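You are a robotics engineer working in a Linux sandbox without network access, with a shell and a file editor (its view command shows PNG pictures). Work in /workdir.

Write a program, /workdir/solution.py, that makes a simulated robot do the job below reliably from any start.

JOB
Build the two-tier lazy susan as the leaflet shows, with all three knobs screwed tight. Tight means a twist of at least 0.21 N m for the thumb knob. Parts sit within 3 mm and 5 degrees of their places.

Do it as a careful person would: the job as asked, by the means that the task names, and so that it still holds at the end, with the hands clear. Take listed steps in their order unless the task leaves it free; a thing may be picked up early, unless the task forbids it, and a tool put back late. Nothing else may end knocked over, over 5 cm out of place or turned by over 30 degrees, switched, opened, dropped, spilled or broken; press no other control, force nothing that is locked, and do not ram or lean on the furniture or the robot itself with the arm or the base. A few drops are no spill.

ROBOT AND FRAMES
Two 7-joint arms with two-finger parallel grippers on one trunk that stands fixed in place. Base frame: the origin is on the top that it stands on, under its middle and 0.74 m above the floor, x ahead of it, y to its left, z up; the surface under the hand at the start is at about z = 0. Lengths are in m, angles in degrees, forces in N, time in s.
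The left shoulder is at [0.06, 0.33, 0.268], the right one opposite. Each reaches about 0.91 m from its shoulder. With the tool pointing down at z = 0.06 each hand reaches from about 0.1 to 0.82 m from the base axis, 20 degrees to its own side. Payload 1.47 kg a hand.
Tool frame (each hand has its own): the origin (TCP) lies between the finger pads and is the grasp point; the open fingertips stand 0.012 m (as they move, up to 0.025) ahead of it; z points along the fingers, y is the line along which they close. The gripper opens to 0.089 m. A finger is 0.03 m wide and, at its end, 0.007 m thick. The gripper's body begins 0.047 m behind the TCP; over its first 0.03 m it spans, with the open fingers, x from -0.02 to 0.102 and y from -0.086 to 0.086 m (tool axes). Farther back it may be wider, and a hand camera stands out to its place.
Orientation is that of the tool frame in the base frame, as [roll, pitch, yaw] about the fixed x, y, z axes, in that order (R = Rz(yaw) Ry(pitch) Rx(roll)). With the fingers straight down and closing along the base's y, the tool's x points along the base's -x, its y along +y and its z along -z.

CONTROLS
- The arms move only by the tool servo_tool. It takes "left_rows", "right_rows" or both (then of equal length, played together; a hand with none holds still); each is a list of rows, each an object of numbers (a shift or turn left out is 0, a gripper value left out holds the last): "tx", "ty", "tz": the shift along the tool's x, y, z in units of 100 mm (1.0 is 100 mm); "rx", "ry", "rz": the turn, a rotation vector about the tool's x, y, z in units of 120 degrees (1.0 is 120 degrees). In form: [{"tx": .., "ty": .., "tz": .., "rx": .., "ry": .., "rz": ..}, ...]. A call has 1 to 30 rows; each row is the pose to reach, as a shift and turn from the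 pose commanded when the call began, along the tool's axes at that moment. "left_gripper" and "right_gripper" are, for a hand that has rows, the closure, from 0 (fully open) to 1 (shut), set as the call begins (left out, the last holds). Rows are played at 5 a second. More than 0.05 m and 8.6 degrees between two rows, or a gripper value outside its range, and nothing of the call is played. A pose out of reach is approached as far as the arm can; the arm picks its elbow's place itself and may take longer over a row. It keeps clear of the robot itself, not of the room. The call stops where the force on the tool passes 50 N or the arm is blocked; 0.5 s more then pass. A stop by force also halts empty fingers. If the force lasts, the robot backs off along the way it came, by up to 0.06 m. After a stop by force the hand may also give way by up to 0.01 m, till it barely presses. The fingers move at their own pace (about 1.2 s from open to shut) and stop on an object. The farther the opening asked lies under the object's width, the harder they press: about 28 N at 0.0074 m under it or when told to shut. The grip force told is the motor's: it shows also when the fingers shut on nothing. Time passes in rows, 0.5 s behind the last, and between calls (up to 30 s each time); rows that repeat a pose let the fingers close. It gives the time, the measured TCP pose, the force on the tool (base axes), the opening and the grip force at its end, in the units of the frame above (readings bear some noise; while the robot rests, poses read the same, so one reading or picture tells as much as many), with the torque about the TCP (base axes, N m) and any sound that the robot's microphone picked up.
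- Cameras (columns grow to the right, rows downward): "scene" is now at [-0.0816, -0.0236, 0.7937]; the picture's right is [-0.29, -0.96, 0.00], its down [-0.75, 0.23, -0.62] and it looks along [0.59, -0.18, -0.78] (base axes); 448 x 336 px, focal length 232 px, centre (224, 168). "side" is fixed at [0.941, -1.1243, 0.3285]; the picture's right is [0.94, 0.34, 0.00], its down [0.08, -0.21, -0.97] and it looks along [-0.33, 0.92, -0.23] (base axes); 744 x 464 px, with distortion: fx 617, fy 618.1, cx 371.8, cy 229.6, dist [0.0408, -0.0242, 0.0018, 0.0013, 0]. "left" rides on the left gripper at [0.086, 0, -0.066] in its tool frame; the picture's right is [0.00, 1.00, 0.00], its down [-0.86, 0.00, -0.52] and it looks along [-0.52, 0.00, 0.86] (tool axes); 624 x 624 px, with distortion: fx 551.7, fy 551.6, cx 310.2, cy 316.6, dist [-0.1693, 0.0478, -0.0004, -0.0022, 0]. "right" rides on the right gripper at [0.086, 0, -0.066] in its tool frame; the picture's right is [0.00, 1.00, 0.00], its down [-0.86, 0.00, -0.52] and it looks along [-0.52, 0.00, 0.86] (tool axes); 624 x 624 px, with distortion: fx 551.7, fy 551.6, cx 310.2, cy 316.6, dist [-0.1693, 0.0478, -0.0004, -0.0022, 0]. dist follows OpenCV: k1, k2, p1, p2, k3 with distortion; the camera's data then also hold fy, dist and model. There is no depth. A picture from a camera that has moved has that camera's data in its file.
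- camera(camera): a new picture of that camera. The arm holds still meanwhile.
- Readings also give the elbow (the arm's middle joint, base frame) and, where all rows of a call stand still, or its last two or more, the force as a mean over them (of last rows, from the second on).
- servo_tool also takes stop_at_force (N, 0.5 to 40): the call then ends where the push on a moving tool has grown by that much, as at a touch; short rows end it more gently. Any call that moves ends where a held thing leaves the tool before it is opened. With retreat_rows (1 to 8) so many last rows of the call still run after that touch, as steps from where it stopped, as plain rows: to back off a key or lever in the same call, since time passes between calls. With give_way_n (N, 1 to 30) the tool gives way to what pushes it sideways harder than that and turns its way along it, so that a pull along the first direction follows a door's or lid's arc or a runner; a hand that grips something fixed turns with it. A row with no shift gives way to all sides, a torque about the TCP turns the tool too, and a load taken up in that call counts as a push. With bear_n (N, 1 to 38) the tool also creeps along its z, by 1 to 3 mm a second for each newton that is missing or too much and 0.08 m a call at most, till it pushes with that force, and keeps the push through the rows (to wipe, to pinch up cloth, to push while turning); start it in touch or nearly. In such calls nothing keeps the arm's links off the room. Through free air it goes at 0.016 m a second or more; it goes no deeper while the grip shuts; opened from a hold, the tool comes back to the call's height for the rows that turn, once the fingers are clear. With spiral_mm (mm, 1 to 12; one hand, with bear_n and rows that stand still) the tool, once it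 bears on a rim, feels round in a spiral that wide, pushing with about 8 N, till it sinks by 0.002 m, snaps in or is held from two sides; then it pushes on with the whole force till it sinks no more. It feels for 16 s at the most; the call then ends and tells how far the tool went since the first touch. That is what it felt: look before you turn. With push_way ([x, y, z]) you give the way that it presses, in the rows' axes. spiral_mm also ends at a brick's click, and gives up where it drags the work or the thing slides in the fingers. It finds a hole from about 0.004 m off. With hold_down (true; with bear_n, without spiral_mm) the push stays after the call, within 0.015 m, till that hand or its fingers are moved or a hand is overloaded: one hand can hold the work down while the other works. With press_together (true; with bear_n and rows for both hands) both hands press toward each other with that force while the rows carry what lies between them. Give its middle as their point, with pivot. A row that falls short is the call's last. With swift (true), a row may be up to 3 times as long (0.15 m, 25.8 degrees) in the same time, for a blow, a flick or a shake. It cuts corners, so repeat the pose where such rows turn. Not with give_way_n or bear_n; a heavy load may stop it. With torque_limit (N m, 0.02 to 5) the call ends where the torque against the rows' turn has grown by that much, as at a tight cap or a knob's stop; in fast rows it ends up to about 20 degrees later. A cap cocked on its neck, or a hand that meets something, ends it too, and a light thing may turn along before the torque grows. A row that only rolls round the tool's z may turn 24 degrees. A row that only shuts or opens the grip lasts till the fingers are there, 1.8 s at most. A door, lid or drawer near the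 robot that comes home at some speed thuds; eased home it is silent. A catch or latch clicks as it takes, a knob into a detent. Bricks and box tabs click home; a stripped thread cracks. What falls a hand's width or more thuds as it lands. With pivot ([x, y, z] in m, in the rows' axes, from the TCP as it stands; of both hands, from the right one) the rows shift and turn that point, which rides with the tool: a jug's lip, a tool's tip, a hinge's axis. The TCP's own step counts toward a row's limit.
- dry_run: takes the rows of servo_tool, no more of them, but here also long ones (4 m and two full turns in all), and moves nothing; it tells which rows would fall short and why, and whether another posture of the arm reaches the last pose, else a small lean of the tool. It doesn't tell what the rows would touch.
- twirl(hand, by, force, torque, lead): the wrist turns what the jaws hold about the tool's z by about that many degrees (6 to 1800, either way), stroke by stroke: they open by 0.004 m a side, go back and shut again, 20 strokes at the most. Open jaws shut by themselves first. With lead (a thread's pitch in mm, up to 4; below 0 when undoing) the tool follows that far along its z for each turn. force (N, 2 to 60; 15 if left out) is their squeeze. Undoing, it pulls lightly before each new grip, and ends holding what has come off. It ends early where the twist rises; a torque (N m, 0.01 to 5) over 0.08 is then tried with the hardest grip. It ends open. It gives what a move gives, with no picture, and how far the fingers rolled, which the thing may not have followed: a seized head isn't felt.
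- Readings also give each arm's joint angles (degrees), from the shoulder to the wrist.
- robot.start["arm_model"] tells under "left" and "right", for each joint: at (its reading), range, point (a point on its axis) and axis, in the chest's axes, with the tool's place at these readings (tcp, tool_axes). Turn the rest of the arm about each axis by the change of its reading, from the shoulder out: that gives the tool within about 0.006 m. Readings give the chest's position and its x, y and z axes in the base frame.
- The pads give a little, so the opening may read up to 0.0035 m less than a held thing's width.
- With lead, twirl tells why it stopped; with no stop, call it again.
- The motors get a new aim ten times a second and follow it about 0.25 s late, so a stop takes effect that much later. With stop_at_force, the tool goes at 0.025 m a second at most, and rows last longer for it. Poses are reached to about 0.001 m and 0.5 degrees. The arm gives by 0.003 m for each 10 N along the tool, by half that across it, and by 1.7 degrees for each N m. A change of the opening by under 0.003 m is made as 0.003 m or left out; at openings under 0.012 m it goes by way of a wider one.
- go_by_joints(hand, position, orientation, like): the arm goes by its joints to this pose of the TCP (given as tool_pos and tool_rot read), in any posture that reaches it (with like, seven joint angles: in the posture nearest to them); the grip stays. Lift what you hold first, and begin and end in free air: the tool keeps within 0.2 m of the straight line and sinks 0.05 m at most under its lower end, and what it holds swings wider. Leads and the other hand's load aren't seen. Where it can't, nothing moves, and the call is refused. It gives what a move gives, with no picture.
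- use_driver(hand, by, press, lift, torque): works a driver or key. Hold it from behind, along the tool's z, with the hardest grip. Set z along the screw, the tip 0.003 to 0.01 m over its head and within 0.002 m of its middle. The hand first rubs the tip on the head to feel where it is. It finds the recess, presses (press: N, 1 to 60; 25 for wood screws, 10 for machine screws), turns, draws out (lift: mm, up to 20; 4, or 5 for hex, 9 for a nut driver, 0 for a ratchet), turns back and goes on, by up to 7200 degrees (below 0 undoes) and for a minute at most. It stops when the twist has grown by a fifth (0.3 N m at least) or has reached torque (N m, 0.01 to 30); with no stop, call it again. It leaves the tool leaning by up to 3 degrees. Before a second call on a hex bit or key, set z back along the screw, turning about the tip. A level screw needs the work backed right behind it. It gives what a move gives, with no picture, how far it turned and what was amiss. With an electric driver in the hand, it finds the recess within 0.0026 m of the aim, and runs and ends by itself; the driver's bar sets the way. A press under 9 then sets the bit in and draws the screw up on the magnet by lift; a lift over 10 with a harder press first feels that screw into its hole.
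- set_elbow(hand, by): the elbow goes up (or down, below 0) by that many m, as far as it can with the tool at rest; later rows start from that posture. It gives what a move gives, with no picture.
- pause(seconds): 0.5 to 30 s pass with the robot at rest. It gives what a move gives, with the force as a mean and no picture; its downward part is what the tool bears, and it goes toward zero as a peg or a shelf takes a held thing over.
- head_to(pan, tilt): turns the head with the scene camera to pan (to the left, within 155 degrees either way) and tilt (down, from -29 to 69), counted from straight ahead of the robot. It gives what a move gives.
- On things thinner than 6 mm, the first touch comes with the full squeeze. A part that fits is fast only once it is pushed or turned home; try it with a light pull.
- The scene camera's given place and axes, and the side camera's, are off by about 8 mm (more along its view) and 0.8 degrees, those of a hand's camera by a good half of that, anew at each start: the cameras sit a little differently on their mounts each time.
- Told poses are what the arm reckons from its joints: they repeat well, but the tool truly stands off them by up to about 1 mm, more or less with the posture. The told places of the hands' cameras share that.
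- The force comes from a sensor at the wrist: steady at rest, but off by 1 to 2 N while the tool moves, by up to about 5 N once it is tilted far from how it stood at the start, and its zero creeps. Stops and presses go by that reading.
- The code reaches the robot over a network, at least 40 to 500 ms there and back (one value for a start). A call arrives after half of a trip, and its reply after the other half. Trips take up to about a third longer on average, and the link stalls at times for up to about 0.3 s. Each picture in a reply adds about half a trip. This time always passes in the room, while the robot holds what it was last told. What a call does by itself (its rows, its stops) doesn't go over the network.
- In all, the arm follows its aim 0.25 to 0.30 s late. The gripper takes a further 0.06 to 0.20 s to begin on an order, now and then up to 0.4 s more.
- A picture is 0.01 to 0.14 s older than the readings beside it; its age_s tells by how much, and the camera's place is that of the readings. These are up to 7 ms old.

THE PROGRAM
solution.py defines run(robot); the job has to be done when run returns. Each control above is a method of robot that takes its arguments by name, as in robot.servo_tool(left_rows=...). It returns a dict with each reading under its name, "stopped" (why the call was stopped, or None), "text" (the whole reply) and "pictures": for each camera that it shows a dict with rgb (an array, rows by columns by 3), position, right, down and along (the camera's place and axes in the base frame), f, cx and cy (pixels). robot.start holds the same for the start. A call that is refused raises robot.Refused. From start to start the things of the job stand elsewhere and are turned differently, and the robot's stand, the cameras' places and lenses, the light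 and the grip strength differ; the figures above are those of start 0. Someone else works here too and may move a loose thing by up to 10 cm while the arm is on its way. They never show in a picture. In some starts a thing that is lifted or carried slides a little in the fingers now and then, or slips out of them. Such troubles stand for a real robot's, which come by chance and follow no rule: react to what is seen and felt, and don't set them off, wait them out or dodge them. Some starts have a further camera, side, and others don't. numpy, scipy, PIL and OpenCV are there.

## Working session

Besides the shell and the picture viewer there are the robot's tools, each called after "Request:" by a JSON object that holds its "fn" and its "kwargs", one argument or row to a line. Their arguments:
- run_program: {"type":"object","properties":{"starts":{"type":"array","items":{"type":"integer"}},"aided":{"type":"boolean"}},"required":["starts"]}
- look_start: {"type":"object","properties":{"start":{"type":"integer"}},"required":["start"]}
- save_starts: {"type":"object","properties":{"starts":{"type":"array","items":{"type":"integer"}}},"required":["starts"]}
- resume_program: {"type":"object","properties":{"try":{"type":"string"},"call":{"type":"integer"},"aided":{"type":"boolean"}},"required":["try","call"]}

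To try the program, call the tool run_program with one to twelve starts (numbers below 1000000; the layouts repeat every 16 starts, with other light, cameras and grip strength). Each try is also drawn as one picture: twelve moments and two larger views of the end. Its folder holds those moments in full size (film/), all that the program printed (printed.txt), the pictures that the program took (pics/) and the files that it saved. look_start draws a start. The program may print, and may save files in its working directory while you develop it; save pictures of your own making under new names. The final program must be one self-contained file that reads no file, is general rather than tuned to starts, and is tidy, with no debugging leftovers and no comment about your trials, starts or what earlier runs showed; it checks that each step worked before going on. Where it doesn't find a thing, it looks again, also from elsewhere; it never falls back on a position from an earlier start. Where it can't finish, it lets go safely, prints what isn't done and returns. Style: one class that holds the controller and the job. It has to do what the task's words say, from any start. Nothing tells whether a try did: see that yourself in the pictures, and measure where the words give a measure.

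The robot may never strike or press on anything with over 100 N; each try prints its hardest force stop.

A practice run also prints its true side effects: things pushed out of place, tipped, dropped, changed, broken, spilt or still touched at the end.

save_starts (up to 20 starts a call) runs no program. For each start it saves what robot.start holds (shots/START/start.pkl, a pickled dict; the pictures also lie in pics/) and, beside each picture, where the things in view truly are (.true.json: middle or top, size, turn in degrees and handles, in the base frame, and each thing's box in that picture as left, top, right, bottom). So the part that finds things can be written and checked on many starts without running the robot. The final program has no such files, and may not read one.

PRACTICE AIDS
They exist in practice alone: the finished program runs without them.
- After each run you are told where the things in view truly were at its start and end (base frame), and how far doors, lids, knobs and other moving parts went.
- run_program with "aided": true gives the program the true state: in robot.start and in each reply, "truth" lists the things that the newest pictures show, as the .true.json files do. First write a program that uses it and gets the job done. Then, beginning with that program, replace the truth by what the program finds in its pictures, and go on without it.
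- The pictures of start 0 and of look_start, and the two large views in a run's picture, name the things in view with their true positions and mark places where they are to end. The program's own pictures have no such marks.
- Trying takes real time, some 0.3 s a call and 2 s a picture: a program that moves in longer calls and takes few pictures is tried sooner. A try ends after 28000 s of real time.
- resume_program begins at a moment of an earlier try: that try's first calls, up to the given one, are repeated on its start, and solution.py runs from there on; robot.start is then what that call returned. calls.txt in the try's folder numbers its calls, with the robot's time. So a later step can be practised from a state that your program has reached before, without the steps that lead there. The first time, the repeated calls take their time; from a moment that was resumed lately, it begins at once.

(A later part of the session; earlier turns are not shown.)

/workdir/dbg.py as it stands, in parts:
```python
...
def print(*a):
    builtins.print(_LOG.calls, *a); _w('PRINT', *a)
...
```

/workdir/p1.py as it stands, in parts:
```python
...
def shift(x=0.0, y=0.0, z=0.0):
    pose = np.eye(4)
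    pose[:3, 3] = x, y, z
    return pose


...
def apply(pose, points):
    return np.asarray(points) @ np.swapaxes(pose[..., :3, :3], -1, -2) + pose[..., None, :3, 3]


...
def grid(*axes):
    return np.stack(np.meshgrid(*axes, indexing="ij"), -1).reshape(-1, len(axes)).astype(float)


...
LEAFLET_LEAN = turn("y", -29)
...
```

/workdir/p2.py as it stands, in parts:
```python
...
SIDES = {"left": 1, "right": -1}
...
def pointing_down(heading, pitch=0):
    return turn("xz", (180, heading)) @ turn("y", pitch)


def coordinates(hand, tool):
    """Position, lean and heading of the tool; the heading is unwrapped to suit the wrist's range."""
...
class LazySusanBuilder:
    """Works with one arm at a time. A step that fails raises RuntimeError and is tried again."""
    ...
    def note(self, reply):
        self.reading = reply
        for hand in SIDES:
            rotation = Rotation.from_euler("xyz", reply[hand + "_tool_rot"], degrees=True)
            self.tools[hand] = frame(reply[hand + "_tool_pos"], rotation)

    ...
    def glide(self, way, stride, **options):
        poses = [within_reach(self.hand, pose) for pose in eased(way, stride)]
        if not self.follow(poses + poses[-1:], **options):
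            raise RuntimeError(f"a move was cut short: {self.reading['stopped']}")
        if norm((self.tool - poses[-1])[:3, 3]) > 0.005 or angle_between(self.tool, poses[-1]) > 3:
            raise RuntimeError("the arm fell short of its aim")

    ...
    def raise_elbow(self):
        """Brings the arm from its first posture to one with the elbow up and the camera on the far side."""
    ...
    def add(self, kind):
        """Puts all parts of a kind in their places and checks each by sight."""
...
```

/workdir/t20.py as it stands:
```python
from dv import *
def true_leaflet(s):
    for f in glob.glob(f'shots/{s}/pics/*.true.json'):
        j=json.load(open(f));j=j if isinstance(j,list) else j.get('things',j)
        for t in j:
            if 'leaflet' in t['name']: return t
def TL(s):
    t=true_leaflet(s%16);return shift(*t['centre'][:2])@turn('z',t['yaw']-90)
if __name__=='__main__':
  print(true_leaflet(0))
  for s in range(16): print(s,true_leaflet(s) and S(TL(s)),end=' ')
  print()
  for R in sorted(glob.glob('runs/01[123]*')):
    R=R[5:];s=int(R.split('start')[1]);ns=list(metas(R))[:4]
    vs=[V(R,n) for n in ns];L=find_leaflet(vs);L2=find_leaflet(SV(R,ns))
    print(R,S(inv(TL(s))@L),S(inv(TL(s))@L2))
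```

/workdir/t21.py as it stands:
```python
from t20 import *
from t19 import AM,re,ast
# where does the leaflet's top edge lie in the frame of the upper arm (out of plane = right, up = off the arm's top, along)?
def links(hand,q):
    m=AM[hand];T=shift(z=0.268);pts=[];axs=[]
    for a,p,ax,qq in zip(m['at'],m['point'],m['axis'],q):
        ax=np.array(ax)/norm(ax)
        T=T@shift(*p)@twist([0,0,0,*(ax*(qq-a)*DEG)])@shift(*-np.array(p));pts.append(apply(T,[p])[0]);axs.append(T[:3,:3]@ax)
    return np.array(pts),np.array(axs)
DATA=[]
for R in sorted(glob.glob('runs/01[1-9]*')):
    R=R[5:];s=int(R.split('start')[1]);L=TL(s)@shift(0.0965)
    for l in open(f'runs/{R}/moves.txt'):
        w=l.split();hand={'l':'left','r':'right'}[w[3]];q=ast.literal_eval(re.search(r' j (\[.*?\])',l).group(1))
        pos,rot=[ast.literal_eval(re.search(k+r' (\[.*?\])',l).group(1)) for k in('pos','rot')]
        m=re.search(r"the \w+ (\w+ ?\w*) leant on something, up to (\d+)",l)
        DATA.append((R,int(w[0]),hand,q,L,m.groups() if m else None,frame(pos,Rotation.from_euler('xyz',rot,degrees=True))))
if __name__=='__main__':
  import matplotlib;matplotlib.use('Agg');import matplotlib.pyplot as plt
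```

```bash
cd /workdir && grep -c "np.average(places" p1.py; python3 - <<'E'
import sys; sys.path.insert(0,'/workdir')
from t21 import *
seen=set();rows=[]
for R,n,hand,q,L,m,tool in DATA:
    P=apply(L@LEAFLET_LEAN,grid(0,(.21*SIDES[hand],.16*SIDES[hand]),.303));J,A=links(hand,q)
    u=(J[2]-J[0])/norm(J[2]-J[0]);right=np.cross(u,(0,0,1));right/=norm(right)+1e-9;below=np.cross(u,right)
    c=(P-J[0])@np.c_[u,right,below]*1e3
    key=(R,hand,bool(m),tuple((c[0]/14).round()))
    if key in seen or q[1]<5: continue
    seen.add(key)
    if m and m[0]=='upper arm' or (c[0,2]<80 and -45<c[0,1]<135): print(R[2:],n,hand[0],q[:3],m and m[1],'corner along,right,below',c[0].round(),'5cm in',c[1].round())
E
```

```text
1
1_start2 376 r [106, 40, -93] None corner along,right,below [-69. 127. -77.] 5cm in [-39. 148. -42.]
1_start2 407 r [105, 48, -97] None corner along,right,below [-77. 129. -65.] 5cm in [-43. 149. -34.]
1_start2 412 r [122, 50, -110] None corner along,right,below [-105.   94.  -84.] 5cm in [-75. 126. -59.]
1_start2 414 r [128, 48, -123] 4 corner along,right,below [-108.   79.  -94.] 5cm in [-83. 115. -70.]
1_start2 416 r [124, 42, -135] None corner along,right,below [ -94.   89. -100.] 5cm in [-69. 123. -72.]
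1_start2 418 r [117, 31, -143] None corner along,right,below [ -67.  105. -106.] 5cm in [-46. 134. -71.]
1_start2 420 r [108, 14, -146] None corner along,right,below [ -29.  124. -104.] 5cm in [-18. 146. -60.]
1_start2 443 r [144, 6, -113] None corner along,right,below [ -20.   37. -158.] 5cm in [ -17.   81. -135.]
1_start2 445 r [150, 19, -137] None corner along,right,below [ -56.   20. -153.] 5cm in [ -50.   66. -135.]
1_start2 447 r [141, 22, -146] None corner along,right,below [ -62.   45. -145.] 5cm in [ -52.   88. -121.]
1_start2 449 r [131, 15, -153] None corner along,right,below [ -41.   72. -141.] 5cm in [ -33.  110. -110.]
1_start2 505 r [151, 14, -118] None corner along,right,below [ -42.   17. -157.] 5cm in [ -38.   64. -140.]
1_start2 507 r [154, 29, -138] None corner along,right,below [ -82.    9. -142.] 5cm in [ -74.   56. -128.]
1_start2 509 r [145, 33, -148] None corner along,right,below [ -90.   34. -133.] 5cm in [ -77.   79. -114.]
1_start2 511 r [134, 26, -155] None corner along,right,below [ -69.   64. -134.] 5cm in [ -55.  103. -107.]
1_start2 513 r [115, 13, -152] None corner along,right,below [ -30.  110. -118.] 5cm in [-21. 137. -77.]
2_start0 86 r [47, 7, -31] None corner along,right,below [  5. 105.  64.] 5cm in [ 10.  75. 104.]
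2_start0 88 r [68, 9, -47] None corner along,right,below [  1. 121.  23.] 5cm in [  8. 108.  70.]
2_start0 102 r [47, 20, -29] None corner along,right,below [ 19. 105.  61.] 5cm in [33. 75. 99.]
2_start0 104 r [47, 22, -29] None corner along,right,below [ 21. 105.  61.] 5cm in [36. 75. 98.]
2_start0 107 r [45, 24, -27] None corner along,right,below [ 25. 102.  63.] 5cm in [41. 72. 99.]
2_start0 109 r [46, 20, -29] None corner along,right,below [ 20. 103.  63.] 5cm in [ 33.  73. 101.]
2_start0 111 r [38, 7, -23] None corner along,right,below [ 7. 93. 80.] 5cm in [ 11.  58. 115.]
2_start0 113 r [51, 7, -30] None corner along,right,below [  4. 109.  57.] 5cm in [ 9. 82. 99.]
2_start0 223 r [35, 56, 40] None corner along,right,below [69. 89. 50.] 5cm in [96. 52. 69.]
2_start0 225 r [27, 55, 28] None corner along,right,below [77. 76. 58.] 5cm in [100.  35.  74.]
2_start0 590 r [36, 37, -30] None corner along,right,below [48. 90. 68.] 5cm in [68. 54. 95.]
2_start0 594 r [36, 39, -29] None corner along,right,below [50. 90. 66.] 5cm in [71. 54. 93.]
2_start1 191 l [33, 49, -14] None corner along,right,below [ 82. -45.  75.] 5cm in [108.  -8.  98.]
2_start1 305 l [10, 54, -61] None corner along,right,below [95.  2. 73.] 5cm in [109.  49.  83.]
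2_start1 307 l [2, 53, -47] None corner along,right,below [93. 19. 74.] 5cm in [101.  68.  80.]
2_start1 428 l [10, 61, -47] None corner along,right,below [104.   2.  61.] 5cm in [119.  49.  69.]
2_start1 429 l [10, 62, -46] 10 corner along,right,below [105.   2.  59.] 5cm in [120.  49.  67.]
2_start1 431 l [6, 53, -48] 5 corner along,right,below [94. 10. 74.] 5cm in [105.  59.  83.]
2_start1 467 l [17, 62, -64] None corner along,right,below [104. -13.  59.] 5cm in [124.  32.  69.]
2_start1 473 l [10, 64, -49] 11 corner along,right,below [107.   2.  55.] 5cm in [122.  49.  63.]
2_start1 482 l [11, 63, -50] None corner along,right,below [106.   0.  57.] 5cm in [122.  47.  65.]
2_start1 487 l [136, 39, -127] 15 corner along,right,below [-46. -98. -52.] 5cm in [ -28. -140.  -30.]
2_start10 81 r [25, 56, 26] None corner along,right,below [104.  74.  74.] 5cm in [121.  28.  85.]
2_start10 85 r [26, 58, 25] None corner along,right,below [106.  76.  70.] 5cm in [124.  31.  81.]
2_start10 323 l [-111, 17, 134] None corner along,right,below [ -87.   40. -273.] 5cm in [-100.   23. -318.]
2_start10 352 l [-100, 24, 128] None corner along,right,below [-114.   94. -248.] 5cm in [-134.   86. -294.]
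2_start10 354 l [-109, 37, 125] None corner along,right,below [-174.   50. -226.] 5cm in [-202.   35. -264.]
2_start10 356 l [-114, 45, 117] None corner along,right,below [-206.   25. -201.] 5cm in [-238.    6. -234.]
2_start10 358 l [-111, 49, 106] None corner along,right,below [-218.   40. -186.] 5cm in [-253.   23. -216.]
2_start10 360 l [-102, 33, 103] None corner along,right,below [-153.   84. -230.] 5cm in [-180.   75. -271.]
2_start10 391 l [-103, 33, 103] None corner along,right,below [-154.   80. -231.] 5cm in [-181.   69. -272.]
2_start10 410 l [-93, 8, 135] None corner along,right,below [ -39.  127. -257.] 5cm in [ -46.  125. -306.]
2_start10 412 l [-102, 29, 137] None corner along,right,below [-137.   84. -240.] 5cm in [-160.   75. -283.]
2_start10 414 l [-112, 45, 133] None corner along,right,below [-205.   35. -201.] 5cm in [-238.   17. -234.]
2_start10 416 l [-119, 54, 126] None corner along,right,below [-236.   -0. -167.] 5cm in [-271.  -24. -193.]
2_start10 418 l [-120, 58, 116] None corner along,right,below [-247.   -5. -151.] 5cm in [-284.  -29. -174.]
2_start10 420 l [-100, 37, 104] None corner along,right,below [-167.   94. -216.] 5cm in [-197.   86. -256.]
2_start10 456 l [-103, 43, 123] None corner along,right,below [-192.   80. -201.] 5cm in [-225.   69. -237.]
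2_start10 458 l [-109, 51, 117] None corner along,right,below [-223.   50. -177.] 5cm in [-260.   35. -207.]
2_start10 460 l [-109, 55, 108] None corner along,right,below [-235.   50. -161.] 5cm in [-274.   35. -188.]
2_start10 480 l [-118, 10, 103] None corner along,right,below [ -53.    5. -284.] 5cm in [ -61.  -18. -328.]
2_start10 482 r [54, 28, -32] None corner along,right,below [ 33. 127.  69.] 5cm in [ 52.  97. 104.]
2_start10 512 l [-111, 6, 152] None corner along,right,below [ -33.   41. -284.] 5cm in [ -38.   23. -331.]
2_start10 514 l [-115, 25, 146] None corner along,right,below [-125.   20. -260.] 5cm in [-144.   -0. -301.]
2_start10 516 l [-122, 38, 138] None corner along,right,below [-180.  -15. -226.] 5cm in [-206.  -41. -259.]
2_start10 518 l [-127, 46, 128] None corner along,right,below [-208.  -40. -197.] 5cm in [-237.  -70. -225.]
2_start10 520 l [-126, 49, 115] None corner along,right,below [-218.  -35. -186.] 5cm in [-249.  -64. -213.]
2_start10 532 l [-105, 22, 131] None corner along,right,below [-108.   70. -259.] 5cm in [-126.   58. -304.]
2_start10 534 l [-113, 34, 126] None corner along,right,below [-163.   30. -237.] 5cm in [-189.   11. -275.]
2_start10 536 l [-117, 41, 117] None corner along,right,below [-192.   10. -216.] 5cm in [-221.  -12. -250.]
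2_start10 540 l [-105, 29, 102] None corner along,right,below [-139.   70. -244.] 5cm in [-162.   58. -286.]
2_start3 3 r [88, 34, -113] None corner along,right,below [ 24. 119.  41.] 5cm in [ 52. 115.  83.]
2_start3 113 r [75, 7, -39] None corner along,right,below [  6. 105.  73.] 5cm in [ 12.  90. 120.]
2_start3 193 r [54, 50, 4] None corner along,right,below [79. 72. 71.] 5cm in [109.  41.  96.]
2_start3 199 r [52, 57, 15] None corner along,right,below [90. 68. 62.] 5cm in [121.  35.  82.]
2_start3 239 r [48, 48, 19] None corner along,right,below [82. 60. 78.] 5cm in [108.  25. 102.]
2_start3 240 r [48, 51, 18] None corner along,right,below [86. 60. 74.] 5cm in [114.  25.  96.]
2_start3 272 l [-101, 8, 104] None corner along,right,below [ -32.   60. -210.] 5cm in [ -39.   53. -259.]
2_start7 55 l [6, 11, 46] None corner along,right,below [  9. 123.  63.] 5cm in [ 11. 172.  73.]
2_start7 71 l [0, 28, 44] None corner along,right,below [ 21. 129.  46.] 5cm in [ 23. 179.  50.]
2_start7 73 l [2, 29, 42] None corner along,right,below [ 24. 128.  49.] 5cm in [ 27. 177.  55.]
2_start7 75 l [2, 30, 42] None corner along,right,below [ 25. 128.  49.] 5cm in [ 28. 177.  55.]
2_start7 80 l [12, 11, 39] None corner along,right,below [ 12. 116.  75.] 5cm in [ 14. 164.  90.]
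2_start7 261 l [-41, 27, 49] None corner along,right,below [-24. 130. -41.] 5cm in [-37. 171. -66.]
2_start7 299 l [-76, 57, 63] None corner along,right,below [-97.  80. -59.] 5cm in [-136.   97.  -85.]
2_start7 304 l [-77, 55, 65] None corner along,right,below [-96.  78. -63.] 5cm in [-135.   94.  -91.]
2_start7 326 l [-76, 51, 63] None corner along,right,below [-90.  80. -69.] 5cm in [-127.   97.  -99.]
2_start7 348 l [-70, 57, 57] None corner along,right,below [-89.  91. -54.] 5cm in [-127.  113.  -79.]
2_start7 351 l [-72, 54, 60] None corner along,right,below [-89.  87. -61.] 5cm in [-126.  108.  -88.]
2_start7 366 l [-66, 59, 56] None corner along,right,below [-85.  98. -48.] 5cm in [-123.  123.  -70.]
2_start7 378 l [-84, 40, 77] None corner along,right,below [-82.  63. -93.] 5cm in [-113.   74. -130.]
2_start7 384 l [-36, 6, 44] None corner along,right,below [ -7. 134. -35.] 5cm in [ -9. 177. -60.]
2_start7 386 l [-44, 6, 36] None corner along,right,below [ -9. 128. -53.] 5cm in [-12. 167. -84.]
2_start7 388 l [-53, 16, 35] None corner along,right,below [-23. 118. -70.] 5cm in [ -33.  152. -105.]
2_start7 453 l [-66, 6, 70] None corner along,right,below [-13.  98. -97.] 5cm in [ -18.  123. -140.]
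2_start7 542 l [-110, 6, 151] None corner along,right,below [ -17.    3. -138.] 5cm in [ -23.   -9. -186.]
2_start7 544 l [-114, 25, 145] None corner along,right,below [ -61.   -7. -124.] 5cm in [ -81.  -22. -167.]
2_start7 546 l [-122, 38, 138] None corner along,right,below [ -86.  -26. -105.] 5cm in [-114.  -48. -141.]
2_start7 548 l [-127, 47, 128] None corner along,right,below [-100.  -38.  -89.] 5cm in [-131.  -64. -118.]
2_start7 550 l [-125, 50, 115] None corner along,right,below [-105.  -33.  -84.] 5cm in [-139.  -58. -112.]
2_start7 552 l [-105, 29, 102] None corner along,right,below [ -69.   15. -119.] 5cm in [ -93.    7. -162.]
2_start7 571 l [-81, 18, 85] None corner along,right,below [ -40.   70. -113.] 5cm in [ -55.   83. -159.]
2_start7 591 l [-35, 49, 102] None corner along,right,below [-27. 135. -20.] 5cm in [-45. 178. -35.]
2_start7 596 l [-64, 50, 75] None corner along,right,below [-74. 102. -58.] 5cm in [-107.  128.  -86.]
2_start7 600 l [-61, 53, 70] None corner along,right,below [-73. 106. -51.] 5cm in [-106.  135.  -76.]
2_start7 605 l [-7, 48, 80] None corner along,right,below [ 23. 135.  25.] 5cm in [ 22. 185.  24.]
2_start7 610 l [-72, 43, 90] None corner along,right,below [-76.  87. -77.] 5cm in [-107.  108. -110.]
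2_start7 614 l [-81, 38, 119] None corner along,right,below [-76.  70. -93.] 5cm in [-106.   83. -131.]
2_start7 616 l [-96, 51, 122] None corner along,right,below [-106.   36.  -82.] 5cm in [-145.   36. -113.]
2_start7 618 l [-104, 59, 118] None corner along,right,below [-120.   17.  -68.] 5cm in [-162.   10.  -94.]
2_start7 620 l [-106, 64, 112] None corner along,right,below [-125.   12.  -58.] 5cm in [-170.    4.  -79.]
2_start7 622 l [-96, 48, 109] None corner along,right,below [-102.   36.  -87.] 5cm in [-139.   36. -121.]
2_start7 673 l [10, 27, 33] None corner along,right,below [ 30. 119.  65.] 5cm in [ 36. 167.  78.]
2_start7 675 l [-7, 12, 31] None corner along,right,below [  4. 135.  34.] 5cm in [  4. 185.  33.]
2_start7 864 l [-38, 6, 30] None corner along,right,below [ -7. 133. -40.] 5cm in [-10. 175. -66.]
2_start7 917 l [-107, 21, 99] None corner along,right,below [ -52.   10. -128.] 5cm in [ -70.    0. -174.]
3_start0 289 r [30, 63, 59] None corner along,right,below [81. 81. 44.] 5cm in [108.  41.  58.]
3_start0 291 r [17, 62, 49] None corner along,right,below [94. 58. 53.] 5cm in [112.  13.  63.]
3_start0 295 r [18, 65, 47] None corner along,right,below [96. 60. 48.] 5cm in [115.  15.  57.]
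3_start0 306 r [17, 56, 51] None corner along,right,below [88. 58. 63.] 5cm in [105.  13.  74.]
3_start0 339 r [34, 58, 43] None corner along,right,below [72. 87. 48.] 5cm in [99. 50. 66.]
3_start0 341 r [24, 57, 33] None corner along,right,below [82. 71. 57.] 5cm in [104.  28.  71.]
3_start0 356 r [22, 52, 36] None corner along,right,below [79. 68. 65.] 5cm in [98. 24. 80.]
3_start1 187 l [26, 52, 9] None corner along,right,below [ 90. -31.  74.] 5cm in [113.   9.  92.]
3_start1 211 l [31, 47, -10] None corner along,right,below [ 81. -41.  79.] 5cm in [105.  -3. 102.]
3_start1 265 l [-4, 52, -37] None corner along,right,below [90. 31. 74.] 5cm in [94. 81. 77.]
3_start1 311 l [-20, 50, 4] None corner along,right,below [77. 62. 68.] 5cm in [ 70. 111.  63.]
3_start1 315 l [-20, 52, 4] 5 corner along,right,below [79. 62. 66.] 5cm in [ 72. 111.  60.]
3_start1 318 l [-20, 50, 4] 4 corner along,right,below [77. 62. 68.] 5cm in [ 70. 111.  63.]
3_start10 82 r [17, 61, 42] None corner along,right,below [118.  55.  69.] 5cm in [131.   7.  76.]
3_start10 86 r [18, 63, 41] None corner along,right,below [120.  58.  64.] 5cm in [133.  10.  71.]
3_start10 208 r [27, 56, 55] None corner along,right,below [102.  78.  73.] 5cm in [120.  33.  85.]
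3_start13 198 r [42, 61, 33] None corner along,right,below [135. -22.  78.] 5cm in [166. -57.  96.]
3_start13 321 l [23, 72, -5] None corner along,right,below [152.  62.  52.] 5cm in [168. 109.  58.]
3_start13 323 l [23, 74, -6] None corner along,right,below [154.  62.  47.] 5cm in [170. 109.  52.]
3_start13 333 l [24, 67, -8] None corner along,right,below [148.  59.  66.] 5cm in [164. 106.  73.]
3_start13 334 l [24, 66, -8] None corner along,right,below [146.  59.  68.] 5cm in [163. 106.  76.]
3_start13 385 r [74, 71, -13] None corner along,right,below [135.  64.  50.] 5cm in [181.  53.  66.]
3_start13 389 r [74, 72, -13] 37 corner along,right,below [136.  64.  47.] 5cm in [183.  53.  62.]
3_start13 390 r [74, 72, -13] None corner along,right,below [136.  64.  47.] 5cm in [183.  53.  62.]
3_start13 391 r [74, 63, -13] None corner along,right,below [127.  64.  68.] 5cm in [171.  53.  90.]
3_start13 504 r [78, 71, -22] None corner along,right,below [131.  74.  48.] 5cm in [178.  67.  64.]
3_start13 506 r [78, 70, -22] None corner along,right,below [130.  74.  50.] 5cm in [176.  67.  67.]
3_start13 508 r [78, 72, -23] 52 corner along,right,below [132.  74.  46.] 5cm in [179.  67.  61.]
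3_start13 551 r [76, 64, -15] 13 corner along,right,below [126.  69.  65.] 5cm in [170.  60.  86.]
3_start7 11 l [-1, 6, -20] None corner along,right,below [  2. 130.  48.] 5cm in [  2. 180.  52.]
3_start7 58 l [-2, 13, 53] None corner along,right,below [  7. 131.  45.] 5cm in [  8. 181.  48.]
3_start7 62 l [-87, 22, 82] None corner along,right,below [ -50.   57. -116.] 5cm in [ -69.   65. -162.]
3_start7 67 l [6, 24, 7] None corner along,right,below [ 23. 123.  59.] 5cm in [ 27. 172.  68.]
3_start7 196 r [34, 60, 36] None corner along,right,below [121. -41.  73.] 5cm in [141. -85.  85.]
3_start7 251 l [-5, 19, 9] None corner along,right,below [ 10. 133.  37.] 5cm in [ 10. 183.  38.]
3_start7 256 l [6, 16, -2] None corner along,right,below [ 15. 123.  62.] 5cm in [ 17. 172.  72.]
3_start7 268 l [-5, 6, -15] None corner along,right,below [  1. 133.  39.] 5cm in [  1. 183.  40.]
3_start7 305 l [13, 29, 45] None corner along,right,below [ 35. 115.  69.] 5cm in [ 43. 162.  84.]
3_start7 329 l [30, 61, -16] 31 corner along,right,below [93. 87. 55.] 5cm in [119. 128.  69.]
3_start7 333 l [30, 59, -16] None corner along,right,below [91. 87. 58.] 5cm in [116. 128.  73.]
3_start7 334 l [5, 8, 2] None corner along,right,below [  6. 124.  61.] 5cm in [  7. 174.  71.]
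3_start7 379 l [-48, 22, 37] None corner along,right,below [-26. 124. -57.] 5cm in [-39. 161. -88.]
3_start7 387 l [-49, 13, 37] None corner along,right,below [-17. 123. -62.] 5cm in [-25. 159. -96.]
3_start7 399 l [-49, 6, 32] None corner along,right,below [-10. 123. -64.] 5cm in [-13. 159. -98.]
3_start7 422 l [-36, 18, 26] None corner along,right,below [-14. 134. -33.] 5cm in [-22. 177. -57.]
3_start7 430 l [4, 37, 7] None corner along,right,below [ 33. 126.  49.] 5cm in [ 38. 175.  56.]
3_start7 432 l [4, 40, 7] None corner along,right,below [ 36. 126.  47.] 5cm in [ 41. 175.  54.]
3_start7 535 l [18, 29, 38] None corner along,right,below [ 40. 108.  78.] 5cm in [ 50. 153.  96.]
3_start7 559 l [12, 12, 29] None corner along,right,below [ 13. 116.  75.] 5cm in [ 16. 164.  90.]
```

```bash
cd /workdir; cat > e20.py <<'E'

def run(robot):
    B = LazySusanBuilder(robot)
    def show(tag):
        r = B.reading; h = B.hand
        print(tag, r['time'], r[h + '_tool_pos'], [round(a) for a in r[h + '_tool_rot']], [round(j) for j in r[h + '_joint angles']], r[h + '_elbow'][2], r['stopped'] or '')
    def go(tool):
        B.glide([coordinates(B.hand, p) for p in (B.tool, tool)], 0.04); show('go')
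    def up(by=0.1):
        try:
            B.note(robot.set_elbow(hand=B.hand, by=by)); show(' up %g' % by)
        except robot.Refused as e: print('refused', e)
    for B.hand in SIDES: B.raise_elbow()
    go(shift(0.54, -0.5, 0.32) @ pointing_down(-15)); up()
    go(shift(0.55, -0.2, 0.32) @ pointing_down(-15)); up()
    go(shift(0.58, 0.08, 0.22) @ pointing_down(-15)); up(); up()
    go(shift(0.58, 0.08, 0.22) @ pointing_down(150)); up(0.3)
    go(shift(0.66, -0.5, 0.2) @ pointing_down(0)); up(0.02); up(0.3)
    go(shift(0.55, -0.4, 0.18) @ pointing_down(80, -50)); up()
    go(shift(0.55, -0.4, 0.18) @ pointing_down(0, 38)); up()
    print(B.reading['text'][:300])
E
cat p1.py p2.py e20.py > solution.py
```

```text
(no output)
```

Request:
{"fn": "run_program", "kwargs": {
  "starts": [3],
  "aided": true
}}

```text
start 3: the program ran to its end; ended at 58 s after 21 calls; force stops 0; side effects: none; picture: runs/014_start3/film.png
truly, at the start (base frame, m): lazy susan base middle [0.478, -0.058, 0.021], turned -89.0 degrees; ball ring middle [0.61, 0.175, 0.014], turned 90.0 degrees; lower tier middle [0.501, -0.387, 0.021], turned 156.0 degrees; square post middle [0.664, -0.216, 0.066], turned 86.0 degrees; square post middle [0.664, -0.281, 0.066], turned 86.0 degrees; square post middle [0.66, -0.346, 0.066], turned 86.0 degrees; upper tier middle [0.482, 0.303, 0.017], turned 55.0 degrees; thumb knob middle [0.64, 0.295, 0.024], turned -90.0 degrees; thumb knob middle [0.662, 0.393, 0.024], turned 149.0 degrees; thumb knob middle [0.627, 0.009, 0.015], turned 112.0 degrees; upper tier board middle [0.525, 0.26, 0.005], turned 90.0 degrees; lazy susan leaflet middle [0.22, -0.074, 0.133], turned 93.0 degrees
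truly, at the end (base frame, m): lazy susan base middle [0.478, -0.058, 0.021], turned -89.0 degrees; ball ring middle [0.61, 0.175, 0.014], turned 90.0 degrees; lower tier middle [0.501, -0.387, 0.021], turned 156.0 degrees; square post middle [0.664, -0.216, 0.066], turned 86.0 degrees; square post middle [0.664, -0.281, 0.066], turned 86.0 degrees; square post middle [0.66, -0.346, 0.066], turned 86.0 degrees; upper tier middle [0.482, 0.303, 0.017], turned 55.0 degrees; thumb knob middle [0.64, 0.295, 0.024], turned -90.0 degrees; thumb knob middle [0.662, 0.393, 0.024], turned 149.0 degrees; thumb knob middle [0.627, 0.009, 0.015], turned 112.0 degrees; lower tier board middle [0.551, -0.319, 0.011], turned 86.0 degrees; upper tier board middle [0.525, 0.26, 0.005], turned 90.0 degrees
go 19.9 [0.5406, -0.5001, 0.3192] [-180, 0, -15] [-9, 6, -11, 95, 1, 79, -5] 0.5542 
 up 0.1 20.9 [0.5405, -0.4996, 0.3191] [-180, 0, -15] [-9, 6, -11, 95, 1, 79, -5] 0.554 
go 23.8 [0.5496, -0.1995, 0.3198] [180, 0, -15] [9, 6, 6, 95, -1, 80, 30] 0.5539 
 up 0.1 24.8 [0.5495, -0.1997, 0.3199] [180, 0, -15] [9, 6, 6, 95, -1, 80, 30] 0.555 
go 27.6 [0.5801, 0.0793, 0.2202] [180, 0, -15] [32, 43, 12, 58, -8, 80, 57] 0.449 
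 up 0.1 28.6 [0.5801, 0.0793, 0.22] [180, 0, -15] [32, 43, 12, 58, -8, 80, 57] 0.4491 
 up 0.1 29.6 [0.5801, 0.0793, 0.2201] [180, 0, -15] [32, 43, 12, 58, -8, 80, 57] 0.449 
go 37.2 [0.5801, 0.0805, 0.2203] [180, 0, 150] [19, 47, 37, 58, -26, 83, -100] 0.4391 
 up 0.3 38.4 [0.5807, 0.0799, 0.2203] [180, 0, 150] [23, 45, 28, 58, -20, 82, -103] 0.4439 
go 44.7 [0.6599, -0.4992, 0.2005] [-180, 0, 0] [-13, 32, -4, 78, 3, 71, -17] 0.489 
 up 0.02 45.7 [0.6599, -0.4989, 0.2006] [-180, 0, 0] [-13, 32, -4, 78, 3, 71, -17] 0.489 
 up 0.3 46.7 [0.6599, -0.4989, 0.2005] [-180, 0, 0] [-13, 32, -4, 78, 3, 71, -17] 0.489 
go 51.2 [0.5504, -0.4005, 0.1796] [180, 50, 80] [11, 20, 1, 107, -46, 80, -48] 0.5238 
 up 0.1 52.1 [0.5505, -0.4007, 0.1796] [180, 50, 80] [11, 20, 0, 107, -46, 80, -48] 0.5238 
go 57.0 [0.5498, -0.3996, 0.1795] [180, -38, 0] [32, -7, -37, 149, 29, -2, -35] 0.5641 
 up 0.1 58.0 [0.5499, -0.3999, 0.1795] [180, -38, 0] [32, -7, -37, 149, 29, -2, -35] 0.5641 
time: 58.0
left_tool_pos: [0.5201, 0.3301, 0.3705]
left_tool_rot: [-180.0, 0.0, 0.0]
left_wrist_force: [0.1, -0.4, 0.2]
left_wrist_torque: [0.06, 0.01, 0.0]
left_finger_gap: 0.0887
left_grasp_force: 0.1
left_joint angles: [14.0, -3.1, -13.5, 97.0, -0.7, 86.0, 0.6]
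left_elbow: [0.0971, 0.3329, 0.5629
```

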